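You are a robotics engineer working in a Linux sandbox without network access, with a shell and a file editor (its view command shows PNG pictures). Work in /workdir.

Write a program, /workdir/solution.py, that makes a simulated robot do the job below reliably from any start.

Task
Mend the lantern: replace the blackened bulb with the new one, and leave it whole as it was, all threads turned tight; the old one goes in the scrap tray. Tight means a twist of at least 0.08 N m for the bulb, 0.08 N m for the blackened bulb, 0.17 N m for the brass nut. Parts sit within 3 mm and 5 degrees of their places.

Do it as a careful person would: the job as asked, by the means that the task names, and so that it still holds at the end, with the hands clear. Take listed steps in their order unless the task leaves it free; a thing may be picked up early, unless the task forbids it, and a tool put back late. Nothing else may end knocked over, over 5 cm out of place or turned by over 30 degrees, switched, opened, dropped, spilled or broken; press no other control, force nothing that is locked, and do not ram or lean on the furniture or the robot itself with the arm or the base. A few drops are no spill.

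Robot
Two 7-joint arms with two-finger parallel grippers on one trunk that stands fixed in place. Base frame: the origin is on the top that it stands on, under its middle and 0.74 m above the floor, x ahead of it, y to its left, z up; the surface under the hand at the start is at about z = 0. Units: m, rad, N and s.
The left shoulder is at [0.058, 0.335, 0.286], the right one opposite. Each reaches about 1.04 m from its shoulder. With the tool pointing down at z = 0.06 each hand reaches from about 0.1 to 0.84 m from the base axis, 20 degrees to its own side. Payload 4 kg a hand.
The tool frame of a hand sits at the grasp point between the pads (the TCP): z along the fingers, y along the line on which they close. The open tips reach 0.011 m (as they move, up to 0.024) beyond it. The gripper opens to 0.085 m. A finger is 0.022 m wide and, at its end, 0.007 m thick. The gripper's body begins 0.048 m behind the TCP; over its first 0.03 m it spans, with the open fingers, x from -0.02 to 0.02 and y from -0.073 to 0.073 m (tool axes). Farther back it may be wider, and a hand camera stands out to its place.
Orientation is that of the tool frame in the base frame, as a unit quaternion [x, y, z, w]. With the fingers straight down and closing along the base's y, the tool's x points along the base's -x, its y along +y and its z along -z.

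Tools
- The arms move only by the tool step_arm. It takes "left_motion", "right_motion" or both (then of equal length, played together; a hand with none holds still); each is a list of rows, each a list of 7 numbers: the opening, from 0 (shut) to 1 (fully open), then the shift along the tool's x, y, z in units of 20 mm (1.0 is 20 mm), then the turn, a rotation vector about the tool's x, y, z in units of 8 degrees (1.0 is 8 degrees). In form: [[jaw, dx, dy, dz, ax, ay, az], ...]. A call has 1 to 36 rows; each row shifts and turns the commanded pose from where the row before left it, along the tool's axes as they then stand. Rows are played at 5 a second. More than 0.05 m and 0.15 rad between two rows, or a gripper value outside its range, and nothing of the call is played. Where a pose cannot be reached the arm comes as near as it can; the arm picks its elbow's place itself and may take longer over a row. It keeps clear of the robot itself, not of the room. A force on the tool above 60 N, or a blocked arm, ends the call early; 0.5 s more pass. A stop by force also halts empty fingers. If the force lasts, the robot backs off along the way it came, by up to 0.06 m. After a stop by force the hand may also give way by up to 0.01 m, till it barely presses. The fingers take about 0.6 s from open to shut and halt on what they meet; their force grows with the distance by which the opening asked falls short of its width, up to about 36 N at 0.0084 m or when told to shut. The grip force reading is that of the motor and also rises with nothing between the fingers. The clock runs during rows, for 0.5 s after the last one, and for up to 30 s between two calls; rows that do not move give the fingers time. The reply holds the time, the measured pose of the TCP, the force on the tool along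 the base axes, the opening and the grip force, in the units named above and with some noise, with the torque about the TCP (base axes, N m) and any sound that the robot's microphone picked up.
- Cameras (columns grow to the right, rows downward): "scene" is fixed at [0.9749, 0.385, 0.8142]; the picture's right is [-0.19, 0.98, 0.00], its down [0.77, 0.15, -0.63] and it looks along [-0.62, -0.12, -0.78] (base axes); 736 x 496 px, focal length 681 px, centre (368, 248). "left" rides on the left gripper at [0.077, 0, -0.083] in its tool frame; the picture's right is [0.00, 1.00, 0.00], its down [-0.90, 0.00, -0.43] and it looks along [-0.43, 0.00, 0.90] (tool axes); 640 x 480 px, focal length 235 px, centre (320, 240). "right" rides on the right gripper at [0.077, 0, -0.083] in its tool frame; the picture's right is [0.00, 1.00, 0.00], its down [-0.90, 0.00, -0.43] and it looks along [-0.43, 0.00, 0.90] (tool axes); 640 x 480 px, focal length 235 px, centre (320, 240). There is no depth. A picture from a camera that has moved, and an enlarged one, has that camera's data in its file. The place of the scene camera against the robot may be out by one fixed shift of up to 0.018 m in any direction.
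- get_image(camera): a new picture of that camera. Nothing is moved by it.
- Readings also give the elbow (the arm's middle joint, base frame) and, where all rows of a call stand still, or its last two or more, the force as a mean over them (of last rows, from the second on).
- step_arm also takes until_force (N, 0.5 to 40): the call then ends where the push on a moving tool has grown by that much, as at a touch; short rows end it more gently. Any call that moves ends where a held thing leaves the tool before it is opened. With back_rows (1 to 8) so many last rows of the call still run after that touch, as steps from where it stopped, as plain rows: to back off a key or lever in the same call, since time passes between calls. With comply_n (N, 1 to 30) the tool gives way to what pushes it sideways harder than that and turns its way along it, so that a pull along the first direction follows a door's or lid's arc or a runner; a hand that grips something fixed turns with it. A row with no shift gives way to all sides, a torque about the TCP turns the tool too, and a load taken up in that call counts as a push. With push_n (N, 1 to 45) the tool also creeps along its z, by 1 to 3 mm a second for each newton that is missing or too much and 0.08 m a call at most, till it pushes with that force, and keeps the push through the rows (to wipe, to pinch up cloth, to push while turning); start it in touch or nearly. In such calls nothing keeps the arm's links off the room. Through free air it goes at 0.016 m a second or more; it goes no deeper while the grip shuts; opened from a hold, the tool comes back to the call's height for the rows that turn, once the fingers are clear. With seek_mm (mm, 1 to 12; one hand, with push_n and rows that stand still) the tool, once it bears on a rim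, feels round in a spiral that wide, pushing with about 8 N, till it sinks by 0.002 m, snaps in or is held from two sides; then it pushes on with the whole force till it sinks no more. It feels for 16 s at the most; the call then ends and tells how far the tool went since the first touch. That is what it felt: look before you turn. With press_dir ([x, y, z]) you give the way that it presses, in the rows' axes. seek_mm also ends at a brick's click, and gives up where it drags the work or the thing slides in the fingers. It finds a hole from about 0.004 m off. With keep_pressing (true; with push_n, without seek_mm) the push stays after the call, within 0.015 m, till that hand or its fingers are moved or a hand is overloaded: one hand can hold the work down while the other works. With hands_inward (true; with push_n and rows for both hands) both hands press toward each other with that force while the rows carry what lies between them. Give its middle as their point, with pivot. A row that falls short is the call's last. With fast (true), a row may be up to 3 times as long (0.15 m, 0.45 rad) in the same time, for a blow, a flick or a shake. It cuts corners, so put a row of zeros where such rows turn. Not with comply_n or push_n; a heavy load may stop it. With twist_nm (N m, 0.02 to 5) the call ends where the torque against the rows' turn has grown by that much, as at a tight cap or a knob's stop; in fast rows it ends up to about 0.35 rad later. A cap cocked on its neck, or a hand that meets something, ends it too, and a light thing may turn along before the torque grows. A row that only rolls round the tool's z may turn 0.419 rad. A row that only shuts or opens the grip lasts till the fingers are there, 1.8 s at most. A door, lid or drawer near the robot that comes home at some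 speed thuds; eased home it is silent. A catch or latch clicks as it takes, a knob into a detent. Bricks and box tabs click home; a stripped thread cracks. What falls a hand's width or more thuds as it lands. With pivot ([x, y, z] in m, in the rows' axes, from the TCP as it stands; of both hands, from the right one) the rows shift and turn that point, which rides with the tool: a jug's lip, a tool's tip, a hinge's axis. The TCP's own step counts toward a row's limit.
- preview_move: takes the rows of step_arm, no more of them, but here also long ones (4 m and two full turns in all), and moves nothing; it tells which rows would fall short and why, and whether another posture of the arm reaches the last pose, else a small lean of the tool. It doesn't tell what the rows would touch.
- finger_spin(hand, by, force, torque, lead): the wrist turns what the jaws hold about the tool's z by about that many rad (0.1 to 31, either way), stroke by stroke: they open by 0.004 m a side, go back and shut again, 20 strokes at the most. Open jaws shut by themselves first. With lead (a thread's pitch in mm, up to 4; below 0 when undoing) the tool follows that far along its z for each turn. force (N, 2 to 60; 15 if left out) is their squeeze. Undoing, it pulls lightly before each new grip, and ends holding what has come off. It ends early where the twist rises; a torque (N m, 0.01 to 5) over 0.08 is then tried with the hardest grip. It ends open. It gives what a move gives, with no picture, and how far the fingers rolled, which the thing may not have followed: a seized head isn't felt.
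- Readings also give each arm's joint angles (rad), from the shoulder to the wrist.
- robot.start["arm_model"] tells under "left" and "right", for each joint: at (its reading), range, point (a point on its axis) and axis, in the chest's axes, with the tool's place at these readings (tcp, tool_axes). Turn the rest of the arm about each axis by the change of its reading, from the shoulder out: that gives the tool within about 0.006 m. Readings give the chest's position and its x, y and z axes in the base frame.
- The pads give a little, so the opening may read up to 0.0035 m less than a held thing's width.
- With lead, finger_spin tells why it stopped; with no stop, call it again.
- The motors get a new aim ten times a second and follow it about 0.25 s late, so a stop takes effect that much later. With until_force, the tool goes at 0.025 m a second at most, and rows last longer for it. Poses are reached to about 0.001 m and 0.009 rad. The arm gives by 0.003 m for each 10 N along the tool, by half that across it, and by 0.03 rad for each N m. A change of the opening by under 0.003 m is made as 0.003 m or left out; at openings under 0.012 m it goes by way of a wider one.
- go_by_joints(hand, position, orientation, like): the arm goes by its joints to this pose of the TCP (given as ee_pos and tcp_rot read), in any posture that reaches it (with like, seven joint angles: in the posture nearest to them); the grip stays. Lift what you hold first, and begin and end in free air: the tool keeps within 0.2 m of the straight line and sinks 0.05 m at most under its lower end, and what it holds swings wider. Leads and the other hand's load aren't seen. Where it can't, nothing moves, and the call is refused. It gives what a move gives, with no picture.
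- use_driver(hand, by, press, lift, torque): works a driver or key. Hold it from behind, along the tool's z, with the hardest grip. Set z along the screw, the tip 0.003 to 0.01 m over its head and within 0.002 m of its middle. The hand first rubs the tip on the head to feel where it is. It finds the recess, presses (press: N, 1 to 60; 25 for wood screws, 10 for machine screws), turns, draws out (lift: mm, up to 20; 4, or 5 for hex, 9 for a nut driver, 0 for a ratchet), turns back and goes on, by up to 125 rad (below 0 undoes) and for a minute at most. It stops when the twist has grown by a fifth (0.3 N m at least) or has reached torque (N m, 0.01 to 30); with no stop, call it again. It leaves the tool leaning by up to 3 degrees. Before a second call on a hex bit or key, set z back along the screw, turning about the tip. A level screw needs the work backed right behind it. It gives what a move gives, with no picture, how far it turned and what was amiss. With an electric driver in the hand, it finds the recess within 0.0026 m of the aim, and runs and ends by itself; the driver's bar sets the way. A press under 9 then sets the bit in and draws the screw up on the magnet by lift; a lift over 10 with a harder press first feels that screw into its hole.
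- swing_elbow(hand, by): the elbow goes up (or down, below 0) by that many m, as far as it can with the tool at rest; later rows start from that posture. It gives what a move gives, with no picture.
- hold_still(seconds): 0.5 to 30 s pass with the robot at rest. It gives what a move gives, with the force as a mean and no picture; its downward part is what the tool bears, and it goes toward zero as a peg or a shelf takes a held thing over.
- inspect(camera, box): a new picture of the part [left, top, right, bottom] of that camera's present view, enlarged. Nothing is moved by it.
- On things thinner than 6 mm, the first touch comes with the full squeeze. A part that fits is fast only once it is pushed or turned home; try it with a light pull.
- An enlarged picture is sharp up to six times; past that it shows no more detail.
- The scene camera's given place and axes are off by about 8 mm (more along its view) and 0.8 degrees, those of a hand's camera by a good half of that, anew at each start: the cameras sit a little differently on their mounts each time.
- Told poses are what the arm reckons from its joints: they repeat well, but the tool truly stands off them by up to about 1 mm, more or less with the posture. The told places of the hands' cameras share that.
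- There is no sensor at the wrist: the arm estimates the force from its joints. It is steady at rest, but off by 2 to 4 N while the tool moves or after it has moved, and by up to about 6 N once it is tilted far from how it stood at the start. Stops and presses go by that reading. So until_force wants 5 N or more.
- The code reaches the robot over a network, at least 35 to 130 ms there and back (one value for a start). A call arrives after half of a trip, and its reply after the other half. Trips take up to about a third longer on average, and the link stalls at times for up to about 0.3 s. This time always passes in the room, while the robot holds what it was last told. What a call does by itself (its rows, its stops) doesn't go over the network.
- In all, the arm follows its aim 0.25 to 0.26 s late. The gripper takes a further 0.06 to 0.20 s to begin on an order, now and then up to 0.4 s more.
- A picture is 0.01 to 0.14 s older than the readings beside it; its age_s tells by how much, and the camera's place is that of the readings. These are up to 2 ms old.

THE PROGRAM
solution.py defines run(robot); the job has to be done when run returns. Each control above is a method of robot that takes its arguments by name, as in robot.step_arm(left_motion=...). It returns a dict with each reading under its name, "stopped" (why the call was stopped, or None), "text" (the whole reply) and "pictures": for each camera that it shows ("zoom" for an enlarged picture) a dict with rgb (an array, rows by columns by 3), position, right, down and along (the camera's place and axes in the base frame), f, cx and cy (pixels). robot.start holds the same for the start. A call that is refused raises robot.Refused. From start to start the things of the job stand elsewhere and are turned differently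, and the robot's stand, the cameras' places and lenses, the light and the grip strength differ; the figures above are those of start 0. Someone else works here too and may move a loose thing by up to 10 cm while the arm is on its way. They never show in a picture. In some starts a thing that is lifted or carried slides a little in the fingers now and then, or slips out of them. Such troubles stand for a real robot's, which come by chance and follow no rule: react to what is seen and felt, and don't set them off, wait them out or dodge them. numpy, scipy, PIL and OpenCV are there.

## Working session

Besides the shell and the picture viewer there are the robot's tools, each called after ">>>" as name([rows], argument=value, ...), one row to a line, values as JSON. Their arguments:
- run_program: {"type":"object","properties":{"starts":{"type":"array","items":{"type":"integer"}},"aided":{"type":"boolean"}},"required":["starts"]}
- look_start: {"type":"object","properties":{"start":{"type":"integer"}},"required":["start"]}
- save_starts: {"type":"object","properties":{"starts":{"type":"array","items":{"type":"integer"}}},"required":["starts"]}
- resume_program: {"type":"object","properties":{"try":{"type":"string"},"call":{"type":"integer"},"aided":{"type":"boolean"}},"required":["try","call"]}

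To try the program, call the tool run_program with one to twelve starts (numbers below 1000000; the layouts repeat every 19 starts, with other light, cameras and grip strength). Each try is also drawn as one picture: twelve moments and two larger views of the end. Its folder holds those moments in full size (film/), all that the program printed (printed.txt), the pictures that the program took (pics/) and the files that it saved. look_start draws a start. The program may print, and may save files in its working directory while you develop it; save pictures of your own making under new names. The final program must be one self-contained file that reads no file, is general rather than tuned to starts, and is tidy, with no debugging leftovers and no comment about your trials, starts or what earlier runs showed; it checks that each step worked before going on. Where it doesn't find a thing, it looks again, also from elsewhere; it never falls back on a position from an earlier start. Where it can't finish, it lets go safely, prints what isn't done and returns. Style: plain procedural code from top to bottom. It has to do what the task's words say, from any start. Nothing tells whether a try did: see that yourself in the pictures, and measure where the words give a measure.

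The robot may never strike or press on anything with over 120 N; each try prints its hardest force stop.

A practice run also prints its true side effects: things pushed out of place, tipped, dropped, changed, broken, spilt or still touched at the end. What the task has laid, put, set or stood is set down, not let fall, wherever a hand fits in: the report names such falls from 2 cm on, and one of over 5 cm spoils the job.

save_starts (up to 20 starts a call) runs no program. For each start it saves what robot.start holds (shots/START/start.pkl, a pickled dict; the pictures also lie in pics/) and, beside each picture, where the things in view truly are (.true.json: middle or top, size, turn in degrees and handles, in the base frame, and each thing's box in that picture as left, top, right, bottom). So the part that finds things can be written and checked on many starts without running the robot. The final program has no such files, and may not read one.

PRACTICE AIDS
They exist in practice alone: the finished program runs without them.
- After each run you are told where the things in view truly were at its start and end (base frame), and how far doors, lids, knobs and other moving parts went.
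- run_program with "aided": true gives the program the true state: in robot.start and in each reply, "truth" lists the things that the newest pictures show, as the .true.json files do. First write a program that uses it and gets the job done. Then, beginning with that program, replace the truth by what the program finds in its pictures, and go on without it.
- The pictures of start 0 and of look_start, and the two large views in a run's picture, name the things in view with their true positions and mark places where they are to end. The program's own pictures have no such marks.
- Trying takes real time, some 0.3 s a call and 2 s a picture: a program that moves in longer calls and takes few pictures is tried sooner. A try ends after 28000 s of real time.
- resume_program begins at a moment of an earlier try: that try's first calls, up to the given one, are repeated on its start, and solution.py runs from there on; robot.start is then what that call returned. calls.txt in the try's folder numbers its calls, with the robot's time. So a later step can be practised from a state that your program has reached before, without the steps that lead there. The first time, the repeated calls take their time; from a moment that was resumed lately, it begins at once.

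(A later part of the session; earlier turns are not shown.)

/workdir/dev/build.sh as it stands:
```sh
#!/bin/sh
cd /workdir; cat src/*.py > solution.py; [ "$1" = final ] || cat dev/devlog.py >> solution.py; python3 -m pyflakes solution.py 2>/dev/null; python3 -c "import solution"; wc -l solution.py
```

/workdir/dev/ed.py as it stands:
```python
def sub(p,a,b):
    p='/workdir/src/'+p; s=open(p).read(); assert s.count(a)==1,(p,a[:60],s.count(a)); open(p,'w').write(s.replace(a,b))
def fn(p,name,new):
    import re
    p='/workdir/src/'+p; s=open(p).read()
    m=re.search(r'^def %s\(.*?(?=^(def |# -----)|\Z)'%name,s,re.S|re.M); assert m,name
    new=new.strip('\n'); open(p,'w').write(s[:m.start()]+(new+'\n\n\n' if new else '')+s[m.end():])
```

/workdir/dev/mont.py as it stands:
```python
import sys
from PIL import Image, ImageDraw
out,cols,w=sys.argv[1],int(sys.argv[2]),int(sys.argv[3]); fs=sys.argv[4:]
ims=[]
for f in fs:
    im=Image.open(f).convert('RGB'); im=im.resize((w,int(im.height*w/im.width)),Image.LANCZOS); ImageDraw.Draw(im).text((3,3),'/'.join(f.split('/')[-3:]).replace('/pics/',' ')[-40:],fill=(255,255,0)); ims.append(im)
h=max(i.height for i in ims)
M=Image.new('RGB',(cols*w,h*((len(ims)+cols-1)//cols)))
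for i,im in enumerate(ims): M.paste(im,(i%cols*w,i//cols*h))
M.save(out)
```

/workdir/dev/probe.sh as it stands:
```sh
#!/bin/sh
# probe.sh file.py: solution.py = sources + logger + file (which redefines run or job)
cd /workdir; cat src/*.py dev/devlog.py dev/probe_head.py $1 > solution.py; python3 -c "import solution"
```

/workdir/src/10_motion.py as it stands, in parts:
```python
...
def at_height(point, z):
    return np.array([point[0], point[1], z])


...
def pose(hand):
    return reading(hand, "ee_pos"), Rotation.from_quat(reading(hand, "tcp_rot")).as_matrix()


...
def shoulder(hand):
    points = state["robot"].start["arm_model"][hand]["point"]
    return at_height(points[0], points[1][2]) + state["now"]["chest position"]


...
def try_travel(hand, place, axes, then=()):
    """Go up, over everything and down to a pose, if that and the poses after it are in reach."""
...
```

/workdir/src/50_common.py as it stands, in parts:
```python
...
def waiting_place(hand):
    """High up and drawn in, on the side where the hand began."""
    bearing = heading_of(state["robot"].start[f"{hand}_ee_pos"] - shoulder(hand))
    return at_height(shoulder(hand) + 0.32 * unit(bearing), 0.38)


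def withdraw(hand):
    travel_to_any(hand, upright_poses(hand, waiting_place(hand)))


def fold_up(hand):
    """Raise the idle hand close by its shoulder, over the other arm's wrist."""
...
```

>>> run_program(starts=[245,239,266], aided=true)

```text
start 245: the program ran to its end; ended at 90 s after 81 calls; force stops 0; side effects: none; picture: runs/073_start245/film.png
truly, at the start (base frame, m): glass globe middle [0.247, -0.389, 0.103], turned -45.0 degrees; wire cage middle [0.247, -0.389, 0.12], turned -45.0 degrees; bulb middle [0.26, -0.567, 0.016], turned -107.0 degrees; brass nut middle [0.201, -0.342, 0.067], turned -45.0 degrees; brass nut middle [0.294, -0.436, 0.067], turned -45.0 degrees; blackened bulb middle [0.247, -0.389, 0.098], turned -45.0 degrees; scrap tray top [0.535, -0.459, 0.004], turned 136.0 degrees; leaflet middle [0.384, -0.144, 0.133], turned -55.0 degrees; bulb block middle [0.452, -0.574, 0.012], turned -46.0 degrees; scrap tray middle [0.535, -0.459, 0.015], turned -44.0 degrees
truly, at the end (base frame, m): glass globe middle [0.247, -0.389, 0.103], turned -45.0 degrees; wire cage middle [0.247, -0.389, 0.12], turned -45.0 degrees; bulb middle [0.26, -0.567, 0.016], turned -107.0 degrees; brass nut middle [0.201, -0.342, 0.067], turned -45.0 degrees; brass nut middle [0.294, -0.436, 0.067], turned -45.0 degrees; blackened bulb middle [0.247, -0.389, 0.098], turned -45.0 degrees; scrap tray top [0.535, -0.459, 0.004], turned 136.0 degrees; leaflet middle [0.384, -0.144, 0.133], turned -55.0 degrees; bulb block middle [0.452, -0.574, 0.012], turned -46.0 degrees; scrap tray middle [0.535, -0.459, 0.015], turned -44.0 degrees

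start 239: the program ran to its end; ended at 94 s after 77 calls; force stops 0; side effects: none; picture: runs/073_start239/film.png
truly, at the start (base frame, m): glass globe middle [0.247, -0.389, 0.103], turned -45.0 degrees; wire cage middle [0.247, -0.389, 0.12], turned -45.0 degrees; bulb middle [0.423, -0.732, 0.016], turned -70.0 degrees; brass nut middle [0.201, -0.342, 0.067], turned -45.0 degrees; brass nut middle [0.294, -0.436, 0.067], turned -45.0 degrees; blackened bulb middle [0.247, -0.389, 0.098], turned -45.0 degrees; scrap tray top [0.459, -0.515, 0.004], turned 136.0 degrees; leaflet middle [0.47, -0.226, 0.133], turned -39.0 degrees; scrap tray middle [0.459, -0.515, 0.015], turned -44.0 degrees; bulb block middle [0.319, -0.621, 0.012], turned -23.0 degrees
truly, at the end (base frame, m): glass globe middle [0.247, -0.389, 0.103], turned -45.0 degrees; wire cage middle [0.247, -0.389, 0.12], turned -45.0 degrees; bulb middle [0.423, -0.732, 0.016], turned -70.0 degrees; brass nut middle [0.201, -0.342, 0.067], turned -45.0 degrees; brass nut middle [0.294, -0.436, 0.067], turned -45.0 degrees; blackened bulb middle [0.247, -0.389, 0.098], turned -45.0 degrees; scrap tray top [0.459, -0.515, 0.004], turned 136.0 degrees; leaflet middle [0.47, -0.226, 0.133], turned -39.0 degrees; bulb block middle [0.319, -0.621, 0.012], turned -23.0 degrees; scrap tray middle [0.459, -0.515, 0.015], turned -44.0 degrees

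start 266: the program ran to its end; ended at 41 s after 48 calls; force stops 0; side effects: none; picture: runs/073_start266/film.png
truly, at the start (base frame, m): glass globe middle [0.389, 0.248, 0.103], turned 45.0 degrees; wire cage middle [0.389, 0.248, 0.12], turned 45.0 degrees; bulb middle [0.488, 0.386, 0.016], turned 7.0 degrees; brass nut middle [0.342, 0.201, 0.067], turned 45.0 degrees; brass nut middle [0.436, 0.294, 0.067], turned 45.0 degrees; blackened bulb middle [0.389, 0.248, 0.098], turned 45.0 degrees; scrap tray top [0.567, 0.527, 0.004], turned -126.0 degrees; leaflet middle [0.277, 0.534, 0.133], turned 40.0 degrees; scrap tray middle [0.567, 0.527, 0.015], turned 54.0 degrees; bulb block middle [0.565, 0.313, 0.012], turned 70.0 degrees
truly, at the end (base frame, m): glass globe middle [0.389, 0.248, 0.103], turned 45.0 degrees; wire cage middle [0.389, 0.248, 0.12], turned 45.0 degrees; bulb middle [0.488, 0.386, 0.016], turned 7.0 degrees; brass nut middle [0.342, 0.201, 0.067], turned 45.0 degrees; brass nut middle [0.436, 0.294, 0.067], turned 45.0 degrees; blackened bulb middle [0.389, 0.248, 0.098], turned 45.0 degrees; scrap tray top [0.567, 0.527, 0.004], turned -126.0 degrees; scrap tray middle [0.567, 0.527, 0.015], turned 54.0 degrees; bulb block middle [0.565, 0.313, 0.012], turned 70.0 degrees; leaflet middle [0.277, 0.534, 0.133], turned 40.0 degrees
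```

```bash
cd /workdir; for d in runs/073_start*; do echo == $d; grep -v "pic$\|calibrate\|survey\|solve_mount" $d/log.txt | tail -n +6 | cut -c1-250; done
```

```text
== runs/073_start239
13 try_travel<travel_to_any<withdraw l t12 255.2 77.2 380.9 y128 l0 F[1 0 1] M-0.13 w85.3/0 e1 q[ 1.1  0.   0.2  1.6  0.   1.5 -0. ]
14 no reach try_travel<fold_up<find_lantern [0.1965 0.1524 0.64  ] y-232 top 0.640 n5 [ 1.1  0.   0.2  1.6  0.   1.5 -0. ] left hand would fall short: row 3, 4, 5 (row 3: joint 6 at its end (1 is at the shoulder); short by 0.012 m and 0.0 rad; no cle
15 no reach try_travel<fold_up<find_lantern [0.1965 0.1524 0.64  ] y-232 top 0.640 n25 [ 1.1  0.   0.2  1.6  0.   1.5 -0. ] left hand would fall short: row 15, 16, 17, 18, 19, 20, 21, 22, 23, 24, 25 (row 15: joint 6, 7 at its end (1 is at the shoulde
16 no reach try_travel<fold_up<find_lantern [0.1965 0.1524 0.58  ] y-232 top 0.580 n5 [ 1.1  0.   0.2  1.6  0.   1.5 -0. ] left hand would fall short: row 4, 5 (row 4: joint 6 at its end (1 is at the shoulder); short by 0.043 m and 0.0 rad; no clear 
17 no reach try_travel<fold_up<find_lantern [0.1965 0.1524 0.58  ] y-232 top 0.580 n25 [ 1.1  0.   0.2  1.6  0.   1.5 -0. ] left hand would fall short: row 15, 16, 17, 18, 19, 20, 21, 22, 23, 24, 25 (row 15: joint 6, 7 at its end (1 is at the shoulde
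19 try_travel<fold_up<find_lantern l t15 197.4 153.5 499.6 y128 l0 F[ 0 -2 -2] M-0.08 w85.3/0 e7 q[ 1.2 -0.2  0.2  1.4  0.   1.9 -0.1]
21 try_travel<find_lantern<prepare r t16 244.3 -390.9 349.8 y132 l0 F[0 1 2] M-0.15 w85.3/0 e-14 q[ 0.2 -0.3  0.3  2.   0.1  1.5 -0.7]
helper [0.1975 0.1532 0.4993] [0.0391 0.4011 0.7   ] ['left', 'right']
49 try_travel<travel_to_any<step_aside r t44 322.6 -892.0 221.5 y115 l0 F[-1  0  2] M-0.07 w85.3/0 e-7 q[-1.2  0.8 -0.1  0.9  0.1  1.4 -0. ]
51 try_travel<travel_to_any<withdraw l t46 254.9 75.7 380.6 y127 l0 F[ 0 -1  0] M-0.09 w85.3/0 e1 q[ 1.2  0.   0.2  1.6 -0.   1.5  0. ]
52 set_opening<let_go l t47 254.6 75.7 380.6 y127 l0 F[ 0 -1  0] M-0.09 w32.8/0 e1
54 try_travel<travel_to_any<travel l t51 200.2 -338.9 206.9 y93 l15 F[2 1 1] M-0.06 w32.8/0 e-2 q[ 1.4  0.8  0.1  1.  -0.1  1.1  0.2]
55 try_travel<travel_to_any<travel l t52 201.0 -336.7 119.8 y93 l16 F[1 0 2] M0.04 w32.8/0 e-2 q[ 1.4  0.9  0.1  1.2 -0.2  0.8  0.3]
57 try_travel<travel_to_any<withdraw l t54 200.7 -337.1 206.6 y93 l15 F[1 1 0] M-0.11 w32.8/0 e-2 q[ 1.4  0.8  0.1  1.  -0.1  1.1  0.2]
58 try_travel<travel_to_any<withdraw l t58 254.6 76.3 380.6 y128 l0 F[ 1 -1 -1] M-0.07 w32.8/0 e1 q[ 1.1  0.   0.2  1.6 -0.   1.5  0. ]
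59 no reach try_travel<fold_up<take_turn [0.1965 0.1524 0.64  ] y-232 top 0.640 n5 [ 1.1  0.   0.2  1.6 -0.   1.5  0. ] left hand would fall short: row 3, 4, 5 (row 3: joint 6 at its end (1 is at the shoulder); short by 0.012 m and 0.0 rad; no clear 
60 no reach try_travel<fold_up<take_turn [0.1965 0.1524 0.64  ] y-232 top 0.640 n25 [ 1.1  0.   0.2  1.6 -0.   1.5  0. ] left hand would fall short: row 15, 16, 17, 18, 19, 20, 21, 22, 23, 24, 25 (row 15: joint 6, 7 at its end (1 is at the shoulder);
61 no reach try_travel<fold_up<take_turn [0.1965 0.1524 0.58  ] y-232 top 0.580 n5 [ 1.1  0.   0.2  1.6 -0.   1.5  0. ] left hand would fall short: row 4, 5 (row 4: joint 6 at its end (1 is at the shoulder); short by 0.044 m and 0.0 rad; no clear pos
62 no reach try_travel<fold_up<take_turn [0.1965 0.1524 0.58  ] y-232 top 0.580 n25 [ 1.1  0.   0.2  1.6 -0.   1.5  0. ] left hand would fall short: row 15, 16, 17, 18, 19, 20, 21, 22, 23, 24, 25 (row 15: joint 6, 7 at its end (1 is at the shoulder);
64 try_travel<fold_up<take_turn l t61 196.6 152.5 500.1 y128 l0 F[-1  0 -1] M-0.02 w32.8/0 e7 q[ 1.2 -0.2  0.2  1.4  0.   1.9 -0.1]
helper [0.1966 0.1525 0.5001] [0.04  0.402 0.7  ]
spots [array([ 0.1312, -0.0367,  0.    ]), array([ 0.5952, -0.6367,  0.    ]), array([ 0.6552, -0.5047,  0.    ]), array([ 0.6272, -0.6047,  0.    ])]
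66 try_travel<travel_to_any<travel r t69 489.9 -126.4 314.2 y-132 l0 F[-1 -2  2] M0.10 w85.3/0 e-22 q[ 0.   0.5 -0.7  1.3  0.3  1.4  0.1]
67 try_travel<travel_to_any<travel r t74 158.7 53.7 128.1 y-70 l0 F[ 1 -1  2] M0.10 w85.3/0 e-41 q[ 0.6  0.7 -1.1  1.9  0.8  1.  -0.2]
68 keep_elbow_up<mind_posture<travel_to_any r t76 159.4 53.5 128.5 y-70 l0 F[-2  0  1] M0.14 w85.3/0 e-8 q[ 1.1  0.5 -0.3  1.9  0.2  0.8  0.5] !right hand out of reach, approached as far as the arm can: row 1
70 try_travel<travel_to_any<travel r t82 244.9 -388.2 291.9 y-135 l0 F[0 2 2] M0.02 w85.3/0 e-13 q[ 0.2 -0.3  0.4  2.1  0.1  1.3  0.9]
71 try_travel<travel_to_any<travel r t83 247.2 -389.1 280.2 y-135 l0 F[-1 -1  2] M-0.07 w85.3/0 e-12 q[ 0.2 -0.3  0.4  2.2  0.1  1.2  0.9]
helper [0.1969 0.152  0.4996]
73 try_travel<travel_to_any<travel r t88 128.1 59.9 129.9 y-100 l0 F[1 1 3] M0.12 w85.3/0 e-8 q[ 1.2  0.5 -0.2  1.9  0.2  0.8 -0.1]
75 try_travel<travel_to_any<travel r t93 246.6 -389.0 291.1 y-135 l0 F[-1  1  2] M-0.01 w85.3/0 e-14 q[ 0.3 -0.3  0.4  2.1  0.1  1.3  0.9]
76 try_travel<travel_to_any<travel r t94 247.9 -388.7 280.3 y-135 l1 F[-1  0  2] M0.21 w85.3/0 e-12 q[ 0.3 -0.3  0.4  2.2  0.1  1.2  0.9]
helper [0.1969 0.152  0.4996]
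== runs/073_start245
13 try_travel<travel_to_any<withdraw l t12 283.9 101.7 380.4 y135 l0 F[1 0 1] M0.03 w85.1/0 e1 q[ 1.   0.   0.2  1.6 -0.   1.5  0. ]
14 no reach try_travel<fold_up<find_lantern [0.2167 0.17   0.64  ] y-225 top 0.640 n5 [ 1.   0.   0.2  1.6 -0.   1.5  0. ] left hand would fall short: row 3, 4, 5 (row 3: joint 6 at its end (1 is at the shoulder); short by 0.012 m and 0.0 rad; no cle
15 no reach try_travel<fold_up<find_lantern [0.2167 0.17   0.64  ] y-225 top 0.640 n25 [ 1.   0.   0.2  1.6 -0.   1.5  0. ] left hand would fall short: row 15, 16, 17, 18, 19, 20, 21, 22, 23, 24, 25 (row 15: joint 6, 7 at its end (1 is at the shoulde
16 no reach try_travel<fold_up<find_lantern [0.2167 0.17   0.58  ] y-225 top 0.580 n5 [ 1.   0.   0.2  1.6 -0.   1.5  0. ] left hand would fall short: row 4, 5 (row 4: joint 6 at its end (1 is at the shoulder); short by 0.043 m and 0.0 rad; no clear 
17 no reach try_travel<fold_up<find_lantern [0.2167 0.17   0.58  ] y-225 top 0.580 n25 [ 1.   0.   0.2  1.6 -0.   1.5  0. ] left hand would fall short: row 15, 16, 17, 18, 19, 20, 21, 22, 23, 24, 25 (row 15: joint 6, 7 at its end (1 is at the shoulde
19 try_travel<fold_up<find_lantern l t14 216.1 170.4 499.9 y135 l0 F[1 0 0] M0.02 w85.1/0 e8 q[ 1.1 -0.2  0.2  1.4  0.   1.9 -0.1]
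21 try_travel<find_lantern<prepare r t15 241.2 -387.5 349.1 y132 l0 F[0 0 2] M-0.17 w85.1/0 e-7 q[-0.1 -0.3  0.2  2.   0.   1.5 -0.6]
helper [0.2168 0.1704 0.4994] [0.033  0.4001 0.7   ] ['left', 'right']
49 try_travel<travel_to_any<step_aside r t41 324.1 -891.0 220.0 y115 l0 F[0 0 2] M0.00 w85.1/0 e-17 q[-1.3  0.8 -0.3  0.9  0.2  1.4 -0.1]
51 try_travel<travel_to_any<withdraw l t43 284.3 100.9 380.4 y134 l0 F[0 4 1] M0.05 w85.1/0 e1 q[1.1 0.  0.3 1.6 0.  1.5 0. ]
52 set_opening<let_go l t44 283.9 101.2 380.4 y134 l0 F[0 2 1] M-0.05 w32.4/0 e1
54 try_travel<travel_to_any<travel l t48 199.2 -337.4 206.5 y93 l15 F[1 2 2] M-0.06 w32.4/0 e-2 q[ 1.4  0.8  0.1  1.  -0.1  1.1  0.2]
55 try_travel<travel_to_any<travel l t49 200.0 -338.6 119.6 y93 l15 F[-1  2  1] M0.16 w32.4/0 e-2 q[ 1.4  0.9  0.1  1.2 -0.2  0.9  0.3]
57 try_travel<travel_to_any<withdraw l t51 200.0 -337.8 206.4 y93 l15 F[0 2 1] M-0.02 w32.4/0 e-2 q[ 1.4  0.8  0.1  1.  -0.1  1.1  0.2]
58 try_travel<travel_to_any<withdraw l t55 283.0 101.8 378.5 y135 l0 F[0 0 0] M0.12 w32.4/0 e1 q[ 1.   0.   0.3  1.6 -0.   1.5  0. ]
59 no reach try_travel<fold_up<take_turn [0.2167 0.17   0.64  ] y-225 top 0.640 n5 [ 1.   0.   0.3  1.6 -0.   1.5  0. ] left hand would fall short: row 3, 4, 5 (row 3: joint 6 at its end (1 is at the shoulder); short by 0.011 m and 0.0 rad; no clear 
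60 no reach try_travel<fold_up<take_turn [0.2167 0.17   0.64  ] y-225 top 0.640 n25 [ 1.   0.   0.3  1.6 -0.   1.5  0. ] left hand would fall short: row 15, 16, 17, 18, 19, 20, 21, 22, 23, 24, 25 (row 15: joint 6, 7 at its end (1 is at the shoulder);
61 no reach try_travel<fold_up<take_turn [0.2167 0.17   0.58  ] y-225 top 0.580 n5 [ 1.   0.   0.3  1.6 -0.   1.5  0. ] left hand would fall short: row 4, 5 (row 4: joint 6 at its end (1 is at the shoulder); short by 0.043 m and 0.0 rad; no clear pos
62 no reach try_travel<fold_up<take_turn [0.2167 0.17   0.58  ] y-225 top 0.580 n25 [ 1.   0.   0.3  1.6 -0.   1.5  0. ] left hand would fall short: row 15, 16, 17, 18, 19, 20, 21, 22, 23, 24, 25 (row 15: joint 6, 7 at its end (1 is at the shoulder);
64 try_travel<fold_up<take_turn l t57 217.0 170.3 500.6 y135 l0 F[1 0 0] M-0.01 w32.4/0 e8 q[ 1.1 -0.2  0.2  1.4  0.   1.9 -0.1]
helper [0.217  0.1703 0.5006] [0.032  0.4021 0.6989]
spots [array([ 0.395 , -0.7168,  0.    ]), array([ 0.435 , -0.7248,  0.    ]), array([ 0.359 , -0.6968,  0.    ]), array([ 0.431 , -0.7648,  0.    ])]
66 try_travel<travel_to_any<travel r t65 492.7 -126.6 315.4 y-133 l0 F[ 1 -1  2] M-0.04 w85.1/0 e-30 q[-0.1  0.5 -0.9  1.3  0.4  1.5  0.1]
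67 try_travel<travel_to_any<travel r t68 163.0 54.1 232.1 y-70 l0 F[1 0 2] M0.04 w85.1/0 e-34 q[ 0.5  0.5 -1.1  1.7  0.5  1.2  0.1]
68 try_travel<travel_to_any<travel r t69 159.5 52.8 130.0 y-70 l0 F[0 1 2] M0.04 w85.1/0 e-34 q[ 0.7  0.7 -1.   1.9  0.7  0.9 -0.1]
69 keep_elbow_up<mind_posture<travel_to_any r t72 159.9 52.9 130.4 y-70 l0 F[0 0 2] M0.10 w85.1/0 e-9 q[ 1.1  0.5 -0.3  1.9  0.2  0.8  0.4] !right hand out of reach, approached as far as the arm can: row 1
71 try_travel<travel_to_any<travel r t73 160.5 53.1 241.9 y-70 l0 F[-1  1  1] M0.00 w85.1/0 e-8 q[ 1.1  0.3 -0.3  1.7  0.1  1.1  0.5]
72 try_travel<travel_to_any<travel r t78 249.0 -388.8 289.6 y-135 l0 F[0 1 0] M-0.04 w85.1/0 e-11 q[ 0.2 -0.3  0.4  2.1  0.1  1.3  0.9]
73 try_travel<travel_to_any<travel r t78 246.5 -388.8 280.1 y-135 l0 F[-1  0  2] M0.03 w85.1/0 e-11 q[ 0.2 -0.3  0.4  2.2  0.1  1.2  0.9]
helper [0.2173 0.1699 0.5001]
75 try_travel<travel_to_any<travel r t83 131.0 60.6 175.1 y-100 l1 F[ 1 -1  2] M0.08 w85.1/0 e-8 q[ 1.2  0.4 -0.3  1.9  0.1  0.9 -0.1]
76 try_travel<travel_to_any<travel r t84 130.1 59.8 130.6 y-100 l0 F[-1  0  2] M0.15 w85.1/0 e-8 q[ 1.2  0.5 -0.3  1.9  0.2  0.8 -0.1]
78 try_travel<travel_to_any<travel r t85 130.4 59.8 177.4 y-100 l1 F[-1  0  0] M-0.10 w85.1/0 e-8 q[ 1.2  0.4 -0.3  1.9  0.1  0.9 -0.1]
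79 try_travel<travel_to_any<travel r t90 244.4 -388.6 291.7 y-135 l0 F[1 2 1] M-0.02 w85.1/0 e-14 q[ 0.3 -0.3  0.4  2.1  0.1  1.3  0.9]
80 try_travel<travel_to_any<travel r t90 246.9 -389.5 280.4 y-135 l1 F[0 1 2] M0.18 w85.1/0 e-13 q[ 0.3 -0.3  0.4  2.2  0.1  1.2  0.9]
helper [0.2173 0.1699 0.5001]
== runs/073_start266
13 try_travel<travel_to_any<withdraw r t13 267.4 -85.8 379.5 y-130 l0 F[ 0 -1  0] M-0.21 w85.2/0 e-1 q[ 1.   0.   0.2  1.6 -0.   1.5  0. ]
14 no reach try_travel<fold_up<find_lantern [ 0.2047 -0.1591  0.64  ] y-130 top 0.640 n5 [ 1.   0.   0.2  1.6 -0.   1.5  0. ] right hand would fall short: row 3, 4, 5 (row 3: joint 6 at its end (1 is at the shoulder); short by 0.012 m and 0.0 rad; no
15 no reach try_travel<fold_up<find_lantern [ 0.2047 -0.1591  0.64  ] y-130 top 0.640 n25 [ 1.   0.   0.2  1.6 -0.   1.5  0. ] right hand would fall short: row 15, 16, 17, 18, 19, 20, 21, 22, 23, 24, 25 (row 15: joint 6, 7 at its end (1 is at the sho
16 no reach try_travel<fold_up<find_lantern [ 0.2047 -0.1591  0.58  ] y-130 top 0.580 n5 [ 1.   0.   0.2  1.6 -0.   1.5  0. ] right hand would fall short: row 4, 5 (row 4: joint 6 at its end (1 is at the shoulder); short by 0.044 m and 0.0 rad; no cl
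17 no reach try_travel<fold_up<find_lantern [ 0.2047 -0.1591  0.58  ] y-130 top 0.580 n25 [ 1.   0.   0.2  1.6 -0.   1.5  0. ] right hand would fall short: row 15, 16, 17, 18, 19, 20, 21, 22, 23, 24, 25 (row 15: joint 6, 7 at its end (1 is at the sho
19 try_travel<fold_up<find_lantern r t15 205.0 -159.5 500.2 y-130 l0 F[-1  0  0] M-0.21 w85.2/0 e-7 q[ 1.2 -0.2  0.2  1.4  0.   1.9 -0.1]
21 try_travel<find_lantern<prepare l t19 395.1 245.1 349.4 y136 l0 F[0 0 0] M0.01 w85.2/0 e1 q[0.3 0.1 0.  1.6 0.  1.4 0.5]
helper [ 0.2052 -0.1591  0.4999] [ 0.0351 -0.4     0.6999] ['left', 'left']
spots [array([0.1397, 0.0401, 0.    ]), array([0.1837, 0.0561, 0.    ]), array([0.2357, 0.0841, 0.    ]), array([0.6877, 0.4001, 0.    ])]
```

```bash
cd /workdir; python3 - <<'EOF'
import sys; sys.path.insert(0,'dev')
from ed import *
fn('50_common.py','fold_up','''def fold_up(hand):
    """Raise the idle hand close by its shoulder, out of the other arm's way."""
    withdraw(hand)
    try_travel(hand, at_height(shoulder(hand) + 0.7 * (waiting_place(hand) - shoulder(hand)), 0.5), pose(hand)[1])
''')
EOF
dev/probe.sh /tmp/pf.py
```

```text
(no output)
```

>>> resume_program(try="071_start245", call=395, aided=true)

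```text
start 245: the program ran to its end; ended at 871 s after 3 calls; force stops 0; side effects: lantern globe is still touched; picture: runs/074_start245/film.png
truly, at the start (base frame, m): glass globe middle [0.247, -0.389, 0.103], turned -45.0 degrees; wire cage middle [0.247, -0.389, 0.12], turned -45.0 degrees; bulb middle [0.26, -0.567, 0.016], turned -107.0 degrees; brass nut middle [0.201, -0.342, 0.067], turned -45.0 degrees; brass nut middle [0.294, -0.436, 0.067], turned -45.0 degrees; blackened bulb middle [0.247, -0.389, 0.098], turned -45.0 degrees; scrap tray top [0.535, -0.459, 0.004], turned 136.0 degrees; leaflet middle [0.384, -0.144, 0.133], turned -55.0 degrees; bulb block middle [0.452, -0.574, 0.012], turned -46.0 degrees; scrap tray middle [0.535, -0.459, 0.015], turned -44.0 degrees
truly, at the end (base frame, m): glass globe middle [0.324, -0.099, 0.316], turned 40.0 degrees; wire cage middle [0.478, -0.757, 0.064], turned -136.0 degrees; bulb middle [0.247, -0.389, 0.098], turned -75.0 degrees; brass nut middle [0.239, -0.318, 0.064], turned 108.0 degrees; brass nut middle [0.256, -0.462, 0.064], turned -170.0 degrees; blackened bulb middle [0.53, -0.473, 0.02], turned 36.0 degrees; scrap tray top [0.535, -0.459, 0.004], turned 136.0 degrees; leaflet middle [0.384, -0.144, 0.133], turned -55.0 degrees
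The hands may not be clear: stopped in row 6 (left hand): the arm was blocked (hand on the other arm); the commanded pose is now the measured one.
```

```bash
cd /workdir; dev/build.sh final; rm -f log.txt; cut -c1-260 runs/074_start245/log.txt; diff old/final_071.py solution.py
```

```text
1902 solution.py
359 try_travel<set_down<stand_clear r t869 253.4 -37.8 309.9 y-88 l7 F[-1  1 -1] M-0.08 w56.9/25 e-16 q[ 0.4  0.3 -0.9  1.7  0.3  1.4  0.3] !stops so far: 1
360 try_travel<set_down<stand_clear r t871 319.7 -94.2 341.6 y-84 l13 F[ 1 -2  0] M0.02 w56.9/26 e-14 q[ 0.2  0.2 -0.9  1.6  0.4  1.5  0.5] !stops so far: 2|row 6 (left hand): the arm was blocked (hand on the other arm) {globe [324 -99 316] y40 t13 hand[ 0.   
895a896,901
> def fold_up(hand):
>     """Raise the idle hand close by its shoulder, out of the other arm's way."""
>     withdraw(hand)
>     try_travel(hand, at_height(shoulder(hand) + 0.7 * (waiting_place(hand) - shoulder(hand)), 0.5), pose(hand)[1])
> 
> 
905,907c911,918
<     if state["working"] != hand:
<         (withdraw if hand == state["main"] else step_aside)(state["working"])
<         state["working"] = hand
---
>     if state["working"] == hand:
>         return
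>     if hand == state["main"]:
>         fold_up(state["helper"])
>     else:
>         step_aside(state["main"])
>         withdraw(hand)
>     state["working"] = hand
932c943
<             withdraw(other)
---
>             fold_up(other)
1845a1857,1865
> def set_down(hand):
>     """Lower the held thing till it rests; one that is on its way goes over free table first."""
>     place = pose(hand)[0]
>     for spot in parking_spots(hand, 0.06, place) if place[2] > 0.22 else ():
>         if try_travel(hand, at_height(spot, 0.22), attitude(facing(hand), lean_of(hand))):
>             break
>     rise(hand, -pose(hand)[0][2], until_force=6)
> 
> 
1851c1871
<             rise(hand, -pose(hand)[0][2], until_force=6)
---
>             set_down(hand)
```

```bash
cd /workdir; cp old/src_071/90_run.py src/90_run.py; dev/build.sh final; rm -f log.txt; diff old/final_071.py solution.py; cp solution.py old/final_075.py; cp -r src old/src_075; grep -n "truth\|open(\|pickle\|log(" solution.py; ls runs | sed 's/.*start//' | sort -n | uniq | tail -16 | tr '\n' ' '
```

```text
1893 solution.py
895a896,901
> def fold_up(hand):
>     """Raise the idle hand close by its shoulder, out of the other arm's way."""
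>     withdraw(hand)
>     try_travel(hand, at_height(shoulder(hand) + 0.7 * (waiting_place(hand) - shoulder(hand)), 0.5), pose(hand)[1])
> 
> 
905,907c911,918
<     if state["working"] != hand:
<         (withdraw if hand == state["main"] else step_aside)(state["working"])
<         state["working"] = hand
---
>     if state["working"] == hand:
>         return
>     if hand == state["main"]:
>         fold_up(state["helper"])
>     else:
>         step_aside(state["main"])
>         withdraw(hand)
>     state["working"] = hand
932c943
<             withdraw(other)
---
>             fold_up(other)
235 236 237 238 239 240 241 242 243 244 245 246 247 248 253 266 
```

>>> run_program(starts=[249,250,251,252,254,255,256,258,264,265,272,285])

```text
start 249: the program ran to its end; ended at 1319 s after 630 calls; force stops 0; side effects: none; picture: runs/075_start249/film.png
truly, at the start (base frame, m): glass globe middle [0.247, -0.389, 0.103], turned -45.0 degrees; wire cage middle [0.247, -0.389, 0.12], turned -45.0 degrees; bulb middle [0.359, -0.549, 0.016], turned -19.0 degrees; brass nut middle [0.201, -0.342, 0.067], turned -45.0 degrees; brass nut middle [0.294, -0.436, 0.067], turned -45.0 degrees; blackened bulb middle [0.247, -0.389, 0.098], turned -45.0 degrees; scrap tray top [0.493, -0.608, 0.004], turned 137.0 degrees; leaflet middle [0.39, -0.189, 0.133], turned -55.0 degrees; scrap tray middle [0.493, -0.608, 0.015], turned -43.0 degrees; bulb block middle [0.267, -0.618, 0.012], turned -44.0 degrees
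truly, at the end (base frame, m): glass globe middle [0.248, -0.39, 0.103], turned -46.0 degrees; wire cage middle [0.247, -0.389, 0.12], turned -45.0 degrees; bulb middle [0.247, -0.389, 0.098], turned -119.0 degrees; brass nut middle [0.201, -0.342, 0.067], turned -7.0 degrees; brass nut middle [0.294, -0.436, 0.067], turned -30.0 degrees; blackened bulb middle [0.487, -0.613, 0.021], turned 133.0 degrees; scrap tray top [0.493, -0.608, 0.004], turned 137.0 degrees; bulb block middle [0.267, -0.618, 0.012], turned -44.0 degrees; scrap tray middle [0.493, -0.608, 0.015], turned -43.0 degrees; leaflet middle [0.39, -0.189, 0.133], turned -55.0 degrees
Trying again: the right hand lost what it held.
The lantern is mended.

start 250: the program ran to its end; ended at 1449 s after 716 calls; force stops 0; side effects: none; picture: runs/075_start250/film.png
truly, at the start (base frame, m): glass globe middle [0.247, -0.389, 0.103], turned -45.0 degrees; wire cage middle [0.247, -0.389, 0.12], turned -45.0 degrees; bulb middle [0.311, -0.692, 0.016], turned -134.0 degrees; brass nut middle [0.201, -0.342, 0.067], turned -45.0 degrees; brass nut middle [0.294, -0.436, 0.067], turned -45.0 degrees; blackened bulb middle [0.247, -0.389, 0.098], turned -45.0 degrees; scrap tray top [0.525, -0.533, 0.004], turned 103.0 degrees; leaflet middle [0.406, -0.124, 0.133], turned -38.0 degrees; bulb block middle [0.38, -0.641, 0.012], turned -50.0 degrees; scrap tray middle [0.525, -0.533, 0.015], turned -77.0 degrees
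truly, at the end (base frame, m): glass globe middle [0.247, -0.389, 0.103], turned -49.0 degrees; wire cage middle [0.247, -0.388, 0.12], turned -45.0 degrees; bulb middle [0.247, -0.389, 0.098], turned -100.0 degrees; brass nut middle [0.201, -0.342, 0.067], turned 139.0 degrees; brass nut middle [0.294, -0.436, 0.067], turned -62.0 degrees; blackened bulb middle [0.534, -0.534, 0.021], turned -63.0 degrees; scrap tray top [0.525, -0.533, 0.004], turned 103.0 degrees; bulb block middle [0.38, -0.641, 0.012], turned -50.0 degrees; leaflet middle [0.406, -0.124, 0.133], turned -38.0 degrees; scrap tray middle [0.525, -0.533, 0.015], turned -77.0 degrees
The lantern is mended.

start 251: the program ran to its end; ended at 959 s after 535 calls; force stops 0; side effects: none; picture: runs/075_start251/film.png
truly, at the start (base frame, m): glass globe middle [0.247, -0.389, 0.103], turned -45.0 degrees; wire cage middle [0.247, -0.389, 0.12], turned -45.0 degrees; bulb middle [0.425, -0.669, 0.016], turned -6.0 degrees; brass nut middle [0.201, -0.342, 0.067], turned -45.0 degrees; brass nut middle [0.294, -0.436, 0.067], turned -45.0 degrees; blackened bulb middle [0.247, -0.389, 0.098], turned -45.0 degrees; scrap tray top [0.463, -0.517, 0.004], turned 140.0 degrees; bulb block middle [0.299, -0.57, 0.012], turned -82.0 degrees; scrap tray middle [0.463, -0.517, 0.015], turned -40.0 degrees; leaflet middle [0.418, -0.147, 0.133], turned -56.0 degrees
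truly, at the end (base frame, m): glass globe middle [0.333, -0.253, 0.029], turned 50.0 degrees; wire cage middle [0.629, -0.665, 0.064], turned -120.0 degrees; bulb middle [0.247, -0.389, 0.098], turned -107.0 degrees; brass nut middle [0.236, -0.315, 0.064], turned 51.0 degrees; brass nut middle [0.256, -0.462, 0.064], turned 97.0 degrees; blackened bulb middle [0.456, -0.519, 0.021], turned 118.0 degrees; scrap tray top [0.463, -0.517, 0.004], turned 140.0 degrees; bulb block middle [0.299, -0.57, 0.012], turned -82.0 degrees; scrap tray middle [0.463, -0.517, 0.015], turned -40.0 degrees
Trying again: the right hand lost what it held.
Trying again: the right hand finds no clear way.
Trying again: the right hand finds no clear way.
Stopped: the right hand finds no clear way. Not done: putting back the globe, putting back the cage, screwing the far nut tight, screwing the near nut tight.

start 252: the program ran to its end; ended at 1375 s after 697 calls; force stops 0; side effects: none; picture: runs/075_start252/film.png
truly, at the start (base frame, m): glass globe middle [0.247, -0.389, 0.103], turned -45.0 degrees; wire cage middle [0.247, -0.389, 0.12], turned -45.0 degrees; bulb middle [0.383, -0.488, 0.016], turned -91.0 degrees; brass nut middle [0.201, -0.342, 0.067], turned -45.0 degrees; brass nut middle [0.294, -0.436, 0.067], turned -45.0 degrees; blackened bulb middle [0.247, -0.389, 0.098], turned -45.0 degrees; scrap tray top [0.527, -0.559, 0.004], turned 139.0 degrees; leaflet middle [0.346, -0.12, 0.133], turned -51.0 degrees; scrap tray middle [0.527, -0.559, 0.015], turned -41.0 degrees; bulb block middle [0.234, -0.609, 0.012], turned -45.0 degrees
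truly, at the end (base frame, m): glass globe middle [0.247, -0.389, 0.103], turned -47.0 degrees; wire cage middle [0.247, -0.388, 0.12], turned -45.0 degrees; bulb middle [0.247, -0.389, 0.098], turned -65.0 degrees; brass nut middle [0.201, -0.342, 0.067], turned -8.0 degrees; brass nut middle [0.294, -0.436, 0.067], turned -26.0 degrees; blackened bulb middle [0.535, -0.573, 0.021], turned 122.0 degrees; scrap tray top [0.527, -0.559, 0.004], turned 139.0 degrees; bulb block middle [0.234, -0.609, 0.012], turned -45.0 degrees; leaflet middle [0.346, -0.12, 0.133], turned -51.0 degrees; scrap tray middle [0.527, -0.559, 0.015], turned -41.0 degrees
The lantern is mended.

start 254: the program ran to its end; ended at 1265 s after 570 calls; force stops 0; side effects: none; picture: runs/075_start254/film.png
truly, at the start (base frame, m): glass globe middle [0.247, -0.389, 0.103], turned -45.0 degrees; wire cage middle [0.247, -0.389, 0.12], turned -45.0 degrees; bulb middle [0.229, -0.595, 0.016], turned 74.0 degrees; brass nut middle [0.201, -0.342, 0.067], turned -45.0 degrees; brass nut middle [0.294, -0.436, 0.067], turned -45.0 degrees; blackened bulb middle [0.247, -0.389, 0.098], turned -45.0 degrees; scrap tray top [0.523, -0.555, 0.004], turned 142.0 degrees; leaflet middle [0.477, -0.215, 0.133], turned -53.0 degrees; bulb block middle [0.392, -0.625, 0.012], turned -27.0 degrees; scrap tray middle [0.523, -0.555, 0.015], turned -38.0 degrees
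truly, at the end (base frame, m): glass globe middle [0.248, -0.39, 0.103], turned -46.0 degrees; wire cage middle [0.248, -0.389, 0.12], turned -45.0 degrees; bulb middle [0.247, -0.389, 0.098], turned -90.0 degrees; brass nut middle [0.201, -0.342, 0.067], turned -21.0 degrees; brass nut middle [0.294, -0.436, 0.067], turned -51.0 degrees; blackened bulb middle [0.515, -0.55, 0.021], turned 112.0 degrees; scrap tray top [0.523, -0.555, 0.004], turned 142.0 degrees; bulb block middle [0.392, -0.625, 0.012], turned -27.0 degrees; scrap tray middle [0.523, -0.555, 0.015], turned -38.0 degrees; leaflet middle [0.477, -0.215, 0.133], turned -53.0 degrees
The lantern is mended.

start 255: the program ran to its end; ended at 1345 s after 611 calls; force stops 0; side effects: none; picture: runs/075_start255/film.png
truly, at the start (base frame, m): glass globe middle [0.247, -0.389, 0.103], turned -45.0 degrees; wire cage middle [0.247, -0.389, 0.12], turned -45.0 degrees; bulb middle [0.276, -0.586, 0.016], turned 62.0 degrees; brass nut middle [0.201, -0.342, 0.067], turned -45.0 degrees; brass nut middle [0.294, -0.436, 0.067], turned -45.0 degrees; blackened bulb middle [0.247, -0.389, 0.098], turned -45.0 degrees; scrap tray top [0.521, -0.462, 0.004], turned 111.0 degrees; leaflet middle [0.38, -0.1, 0.133], turned -50.0 degrees; scrap tray middle [0.521, -0.462, 0.015], turned -69.0 degrees; bulb block middle [0.342, -0.681, 0.012], turned -43.0 degrees
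truly, at the end (base frame, m): glass globe middle [0.248, -0.39, 0.103], turned -50.0 degrees; wire cage middle [0.247, -0.389, 0.12], turned -45.0 degrees; bulb middle [0.247, -0.389, 0.098], turned -82.0 degrees; brass nut middle [0.201, -0.342, 0.067], turned 59.0 degrees; brass nut middle [0.294, -0.436, 0.067], turned 115.0 degrees; blackened bulb middle [0.511, -0.458, 0.021], turned 112.0 degrees; scrap tray top [0.521, -0.462, 0.004], turned 111.0 degrees; leaflet middle [0.38, -0.1, 0.133], turned -50.0 degrees; scrap tray middle [0.521, -0.462, 0.015], turned -69.0 degrees; bulb block middle [0.342, -0.681, 0.012], turned -43.0 degrees
Trying again: the new bulb has to be laid where it is easier to take.
The lantern is mended.

start 256: the program ran to its end; ended at 1303 s after 615 calls; force stops 0; side effects: none; picture: runs/075_start256/film.png
truly, at the start (base frame, m): glass globe middle [0.247, -0.389, 0.103], turned -45.0 degrees; wire cage middle [0.247, -0.389, 0.12], turned -45.0 degrees; bulb middle [0.21, -0.576, 0.016], turned -37.0 degrees; brass nut middle [0.201, -0.342, 0.067], turned -45.0 degrees; brass nut middle [0.294, -0.436, 0.067], turned -45.0 degrees; blackened bulb middle [0.247, -0.389, 0.098], turned -45.0 degrees; scrap tray top [0.517, -0.557, 0.004], turned 155.0 degrees; bulb block middle [0.405, -0.649, 0.012], turned -48.0 degrees; scrap tray middle [0.517, -0.557, 0.015], turned -25.0 degrees; leaflet middle [0.394, -0.202, 0.133], turned -48.0 degrees
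truly, at the end (base frame, m): glass globe middle [0.248, -0.389, 0.103], turned -45.0 degrees; wire cage middle [0.248, -0.389, 0.12], turned -45.0 degrees; bulb middle [0.247, -0.389, 0.098], turned -31.0 degrees; brass nut middle [0.201, -0.342, 0.067], turned 24.0 degrees; brass nut middle [0.294, -0.436, 0.067], turned 72.0 degrees; blackened bulb middle [0.513, -0.542, 0.02], turned -73.0 degrees; scrap tray top [0.517, -0.557, 0.004], turned 155.0 degrees; bulb block middle [0.405, -0.649, 0.012], turned -48.0 degrees; scrap tray middle [0.517, -0.557, 0.015], turned -25.0 degrees; leaflet middle [0.394, -0.202, 0.133], turned -48.0 degrees
Trying again: the new bulb has to be laid where it is easier to take.
The lantern is mended.

start 258: the program ran to its end; ended at 1299 s after 608 calls; force stops 0; side effects: none; picture: runs/075_start258/film.png
truly, at the start (base frame, m): glass globe middle [0.247, -0.389, 0.103], turned -45.0 degrees; wire cage middle [0.247, -0.389, 0.12], turned -45.0 degrees; bulb middle [0.423, -0.732, 0.016], turned -70.0 degrees; brass nut middle [0.201, -0.342, 0.067], turned -45.0 degrees; brass nut middle [0.294, -0.436, 0.067], turned -45.0 degrees; blackened bulb middle [0.247, -0.389, 0.098], turned -45.0 degrees; scrap tray top [0.459, -0.515, 0.004], turned 136.0 degrees; scrap tray middle [0.459, -0.515, 0.015], turned -44.0 degrees; bulb block middle [0.319, -0.621, 0.012], turned -23.0 degrees; leaflet middle [0.47, -0.226, 0.133], turned -39.0 degrees
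truly, at the end (base frame, m): glass globe middle [0.248, -0.389, 0.103], turned -45.0 degrees; wire cage middle [0.248, -0.389, 0.12], turned -45.0 degrees; bulb middle [0.247, -0.389, 0.098], turned -108.0 degrees; brass nut middle [0.201, -0.342, 0.067], turned 108.0 degrees; brass nut middle [0.294, -0.436, 0.067], turned 117.0 degrees; blackened bulb middle [0.44, -0.495, 0.021], turned -59.0 degrees; scrap tray top [0.459, -0.515, 0.004], turned 136.0 degrees; bulb block middle [0.319, -0.621, 0.012], turned -23.0 degrees; scrap tray middle [0.459, -0.515, 0.015], turned -44.0 degrees; leaflet middle [0.47, -0.226, 0.133], turned -39.0 degrees
Trying again: a nut does not go onto its stud.
The lantern is mended.

start 264: the program ran to its end; ended at 1284 s after 597 calls; force stops 0; side effects: none; picture: runs/075_start264/film.png
truly, at the start (base frame, m): glass globe middle [0.247, -0.389, 0.103], turned -45.0 degrees; wire cage middle [0.247, -0.389, 0.12], turned -45.0 degrees; bulb middle [0.26, -0.567, 0.016], turned -107.0 degrees; brass nut middle [0.201, -0.342, 0.067], turned -45.0 degrees; brass nut middle [0.294, -0.436, 0.067], turned -45.0 degrees; blackened bulb middle [0.247, -0.389, 0.098], turned -45.0 degrees; scrap tray top [0.535, -0.459, 0.004], turned 136.0 degrees; leaflet middle [0.384, -0.144, 0.133], turned -55.0 degrees; bulb block middle [0.452, -0.574, 0.012], turned -46.0 degrees; scrap tray middle [0.535, -0.459, 0.015], turned -44.0 degrees
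truly, at the end (base frame, m): glass globe middle [0.248, -0.389, 0.103], turned -45.0 degrees; wire cage middle [0.248, -0.389, 0.12], turned -45.0 degrees; bulb middle [0.247, -0.389, 0.098], turned -77.0 degrees; brass nut middle [0.201, -0.342, 0.067], turned 29.0 degrees; brass nut middle [0.294, -0.436, 0.067], turned 8.0 degrees; blackened bulb middle [0.536, -0.475, 0.021], turned -162.0 degrees; scrap tray top [0.535, -0.459, 0.004], turned 136.0 degrees; leaflet middle [0.384, -0.144, 0.133], turned -55.0 degrees; bulb block middle [0.452, -0.574, 0.012], turned -46.0 degrees; scrap tray middle [0.535, -0.459, 0.015], turned -44.0 degrees
The lantern is mended.

start 265: the program ran to its end; ended at 1240 s after 606 calls; force stops 0; side effects: none; picture: runs/075_start265/film.png
truly, at the start (base frame, m): glass globe middle [0.247, -0.389, 0.103], turned -45.0 degrees; wire cage middle [0.247, -0.389, 0.12], turned -45.0 degrees; bulb middle [0.356, -0.714, 0.016], turned -104.0 degrees; brass nut middle [0.201, -0.342, 0.067], turned -45.0 degrees; brass nut middle [0.294, -0.436, 0.067], turned -45.0 degrees; blackened bulb middle [0.247, -0.389, 0.098], turned -45.0 degrees; scrap tray top [0.449, -0.522, 0.004], turned 136.0 degrees; leaflet middle [0.52, -0.254, 0.133], turned -38.0 degrees; bulb block middle [0.319, -0.625, 0.012], turned -28.0 degrees; scrap tray middle [0.449, -0.522, 0.015], turned -44.0 degrees
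truly, at the end (base frame, m): glass globe middle [0.247, -0.39, 0.103], turned -42.0 degrees; wire cage middle [0.248, -0.389, 0.12], turned -45.0 degrees; bulb middle [0.247, -0.389, 0.098], turned -77.0 degrees; brass nut middle [0.201, -0.342, 0.067], turned -3.0 degrees; brass nut middle [0.294, -0.436, 0.067], turned 18.0 degrees; blackened bulb middle [0.435, -0.523, 0.021], turned 117.0 degrees; scrap tray top [0.449, -0.522, 0.004], turned 136.0 degrees; bulb block middle [0.319, -0.625, 0.012], turned -28.0 degrees; scrap tray middle [0.449, -0.522, 0.015], turned -44.0 degrees
The lantern is mended.

start 272: the program ran to its end; ended at 467 s after 397 calls; force stops 0; side effects: none; picture: runs/075_start272/film.png
truly, at the start (base frame, m): glass globe middle [0.389, 0.248, 0.103], turned 45.0 degrees; wire cage middle [0.389, 0.248, 0.12], turned 45.0 degrees; bulb middle [0.61, 0.212, 0.016], turned -99.0 degrees; brass nut middle [0.342, 0.201, 0.067], turned 45.0 degrees; brass nut middle [0.436, 0.294, 0.067], turned 45.0 degrees; blackened bulb middle [0.389, 0.248, 0.098], turned 45.0 degrees; scrap tray top [0.515, 0.459, 0.004], turned -150.0 degrees; leaflet middle [0.253, 0.561, 0.133], turned 55.0 degrees; scrap tray middle [0.515, 0.459, 0.015], turned 30.0 degrees
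truly, at the end (base frame, m): glass globe middle [0.389, 0.248, 0.103], turned 45.0 degrees; wire cage middle [0.389, 0.248, 0.12], turned 45.0 degrees; bulb middle [0.61, 0.212, 0.016], turned -99.0 degrees; brass nut middle [0.314, 0.243, 0.068], turned -144.0 degrees; brass nut middle [0.436, 0.294, 0.067], turned 45.0 degrees; blackened bulb middle [0.389, 0.248, 0.098], turned 45.0 degrees; scrap tray top [0.515, 0.459, 0.004], turned -150.0 degrees; leaflet middle [0.253, 0.561, 0.133], turned 55.0 degrees; scrap tray middle [0.515, 0.459, 0.015], turned 30.0 degrees
Trying again: the left hand lost what it held.
Trying again: a nut is not where it should be.
Trying again: a nut is not where it should be.
Trying again: a nut is not where it should be.
Trying again: a nut is not where it should be.
Trying again: the left hand missed its grip.
Trying again: the left hand missed its grip.
Trying again: the left hand missed its grip.
Stopped: a grip fails again and again. Not done: taking off the near nut, taking off the far nut, taking off the cage, taking off the globe, laying the blackened bulb in the tray, screwing the new bulb tight, putting back the globe, putting back the cage, screwing the far nut tight, screwing the near nut tight.

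start 285: the program ran to its end; ended at 1323 s after 630 calls; force stops 0; side effects: none; picture: runs/075_start285/film.png
truly, at the start (base frame, m): glass globe middle [0.389, 0.248, 0.103], turned 45.0 degrees; wire cage middle [0.389, 0.248, 0.12], turned 45.0 degrees; bulb middle [0.488, 0.386, 0.016], turned 7.0 degrees; brass nut middle [0.342, 0.201, 0.067], turned 45.0 degrees; brass nut middle [0.436, 0.294, 0.067], turned 45.0 degrees; blackened bulb middle [0.389, 0.248, 0.098], turned 45.0 degrees; scrap tray top [0.567, 0.527, 0.004], turned -126.0 degrees; leaflet middle [0.277, 0.534, 0.133], turned 40.0 degrees; scrap tray middle [0.567, 0.527, 0.015], turned 54.0 degrees; bulb block middle [0.565, 0.313, 0.012], turned 70.0 degrees
truly, at the end (base frame, m): glass globe middle [0.388, 0.248, 0.103], turned 44.0 degrees; wire cage middle [0.389, 0.248, 0.12], turned 45.0 degrees; bulb middle [0.389, 0.248, 0.098], turned -58.0 degrees; brass nut middle [0.342, 0.201, 0.067], turned 107.0 degrees; brass nut middle [0.436, 0.294, 0.067], turned -44.0 degrees; blackened bulb middle [0.564, 0.521, 0.021], turned -15.0 degrees; scrap tray top [0.567, 0.527, 0.004], turned -126.0 degrees; leaflet middle [0.277, 0.534, 0.133], turned 40.0 degrees; scrap tray middle [0.567, 0.527, 0.015], turned 54.0 degrees
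Trying again: the cage has slid or swung in the fingers.
The lantern is mended.
```

```bash
cd /workdir; ls runs/075_start272/pics | grep png | sed -n 14,44p | tr '\n' ' '; echo; sed -n 88,135p runs/075_start272/calls.txt | awk '{printf "%s:%s:%s ",$1,$2,$4}'; echo; Z=$(ls runs/075_start272/pics/*zoom.png); set -- $Z; a=$(echo "$Z" | sed -n '12,17p'); b=$(echo "$Z" | tail -3); c=$(ls runs/075_start251/pics/*zoom.png | tail -1); python3 dev/mont.py /tmp/m.png 4 450 $a $b $c $(ls runs/075_start251/film/*.png | tail -2); ls runs/*/state_*take_off_nut.pkl | awk -F/ '{split($2,a,"start"); if (a[2]%19==6) print}' | tail -4
```

```text
041_left.png 045_left.png 048_left.png 055_zoom.png 058_zoom.png 063_zoom.png 085_zoom.png 097_zoom.png 123_zoom.png 135_zoom.png 136_zoom.png 140_zoom.png 145_zoom.png 146_zoom.png 150_zoom.png 154_zoom.png 155_zoom.png 159_zoom.png 164_zoom.png 165_zoom.png 169_zoom.png 181_zoom.png 182_zoom.png 189_zoom.png 190_zoom.png 194_zoom.png 199_zoom.png 200_zoom.png 204_zoom.png 207_zoom.png 211_zoom.png 
88:159.6:step_arm 89:170.3:step_arm 90:171.1:step_arm 91:181.2:step_arm 92:182.0:step_arm 93:192.6:step_arm 94:193.3:step_arm 95:203.3:step_arm 96:204.0:step_arm 97:209.1:step_arm 98:209.9:step_arm 99:209.9:inspect 100:210.7:step_arm 101:211.6:step_arm 102:213.0:step_arm 103:214.8:step_arm 104:216.3:hold_still 105:217.3:step_arm 106:217.3:preview_move 107:218.5:step_arm 108:219.2:step_arm 109:220.5:step_arm 110:220.5:inspect 111:220.6:inspect 112:220.7:preview_move 113:221.9:step_arm 114:223.7:step_arm 115:223.7:inspect 116:223.9:preview_move 117:225.7:step_arm 118:226.8:step_arm 119:226.8:inspect 120:226.9:inspect 121:227.0:preview_move 122:228.2:step_arm 123:230.5:step_arm 124:230.6:inspect 125:230.7:preview_move 126:232.9:step_arm 127:234.0:step_arm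 128:234.1:inspect 129:234.2:inspect 130:234.3:preview_move 131:235.4:step_arm 132:237.6:step_arm 133:237.7:inspect 134:238.0:preview_move 135:239.8:step_arm 
runs/050_start177/state_041_take_off_nut.pkl
runs/050_start177/state_103_take_off_nut.pkl
runs/051_start196/state_041_take_off_nut.pkl
runs/051_start196/state_097_take_off_nut.pkl
```

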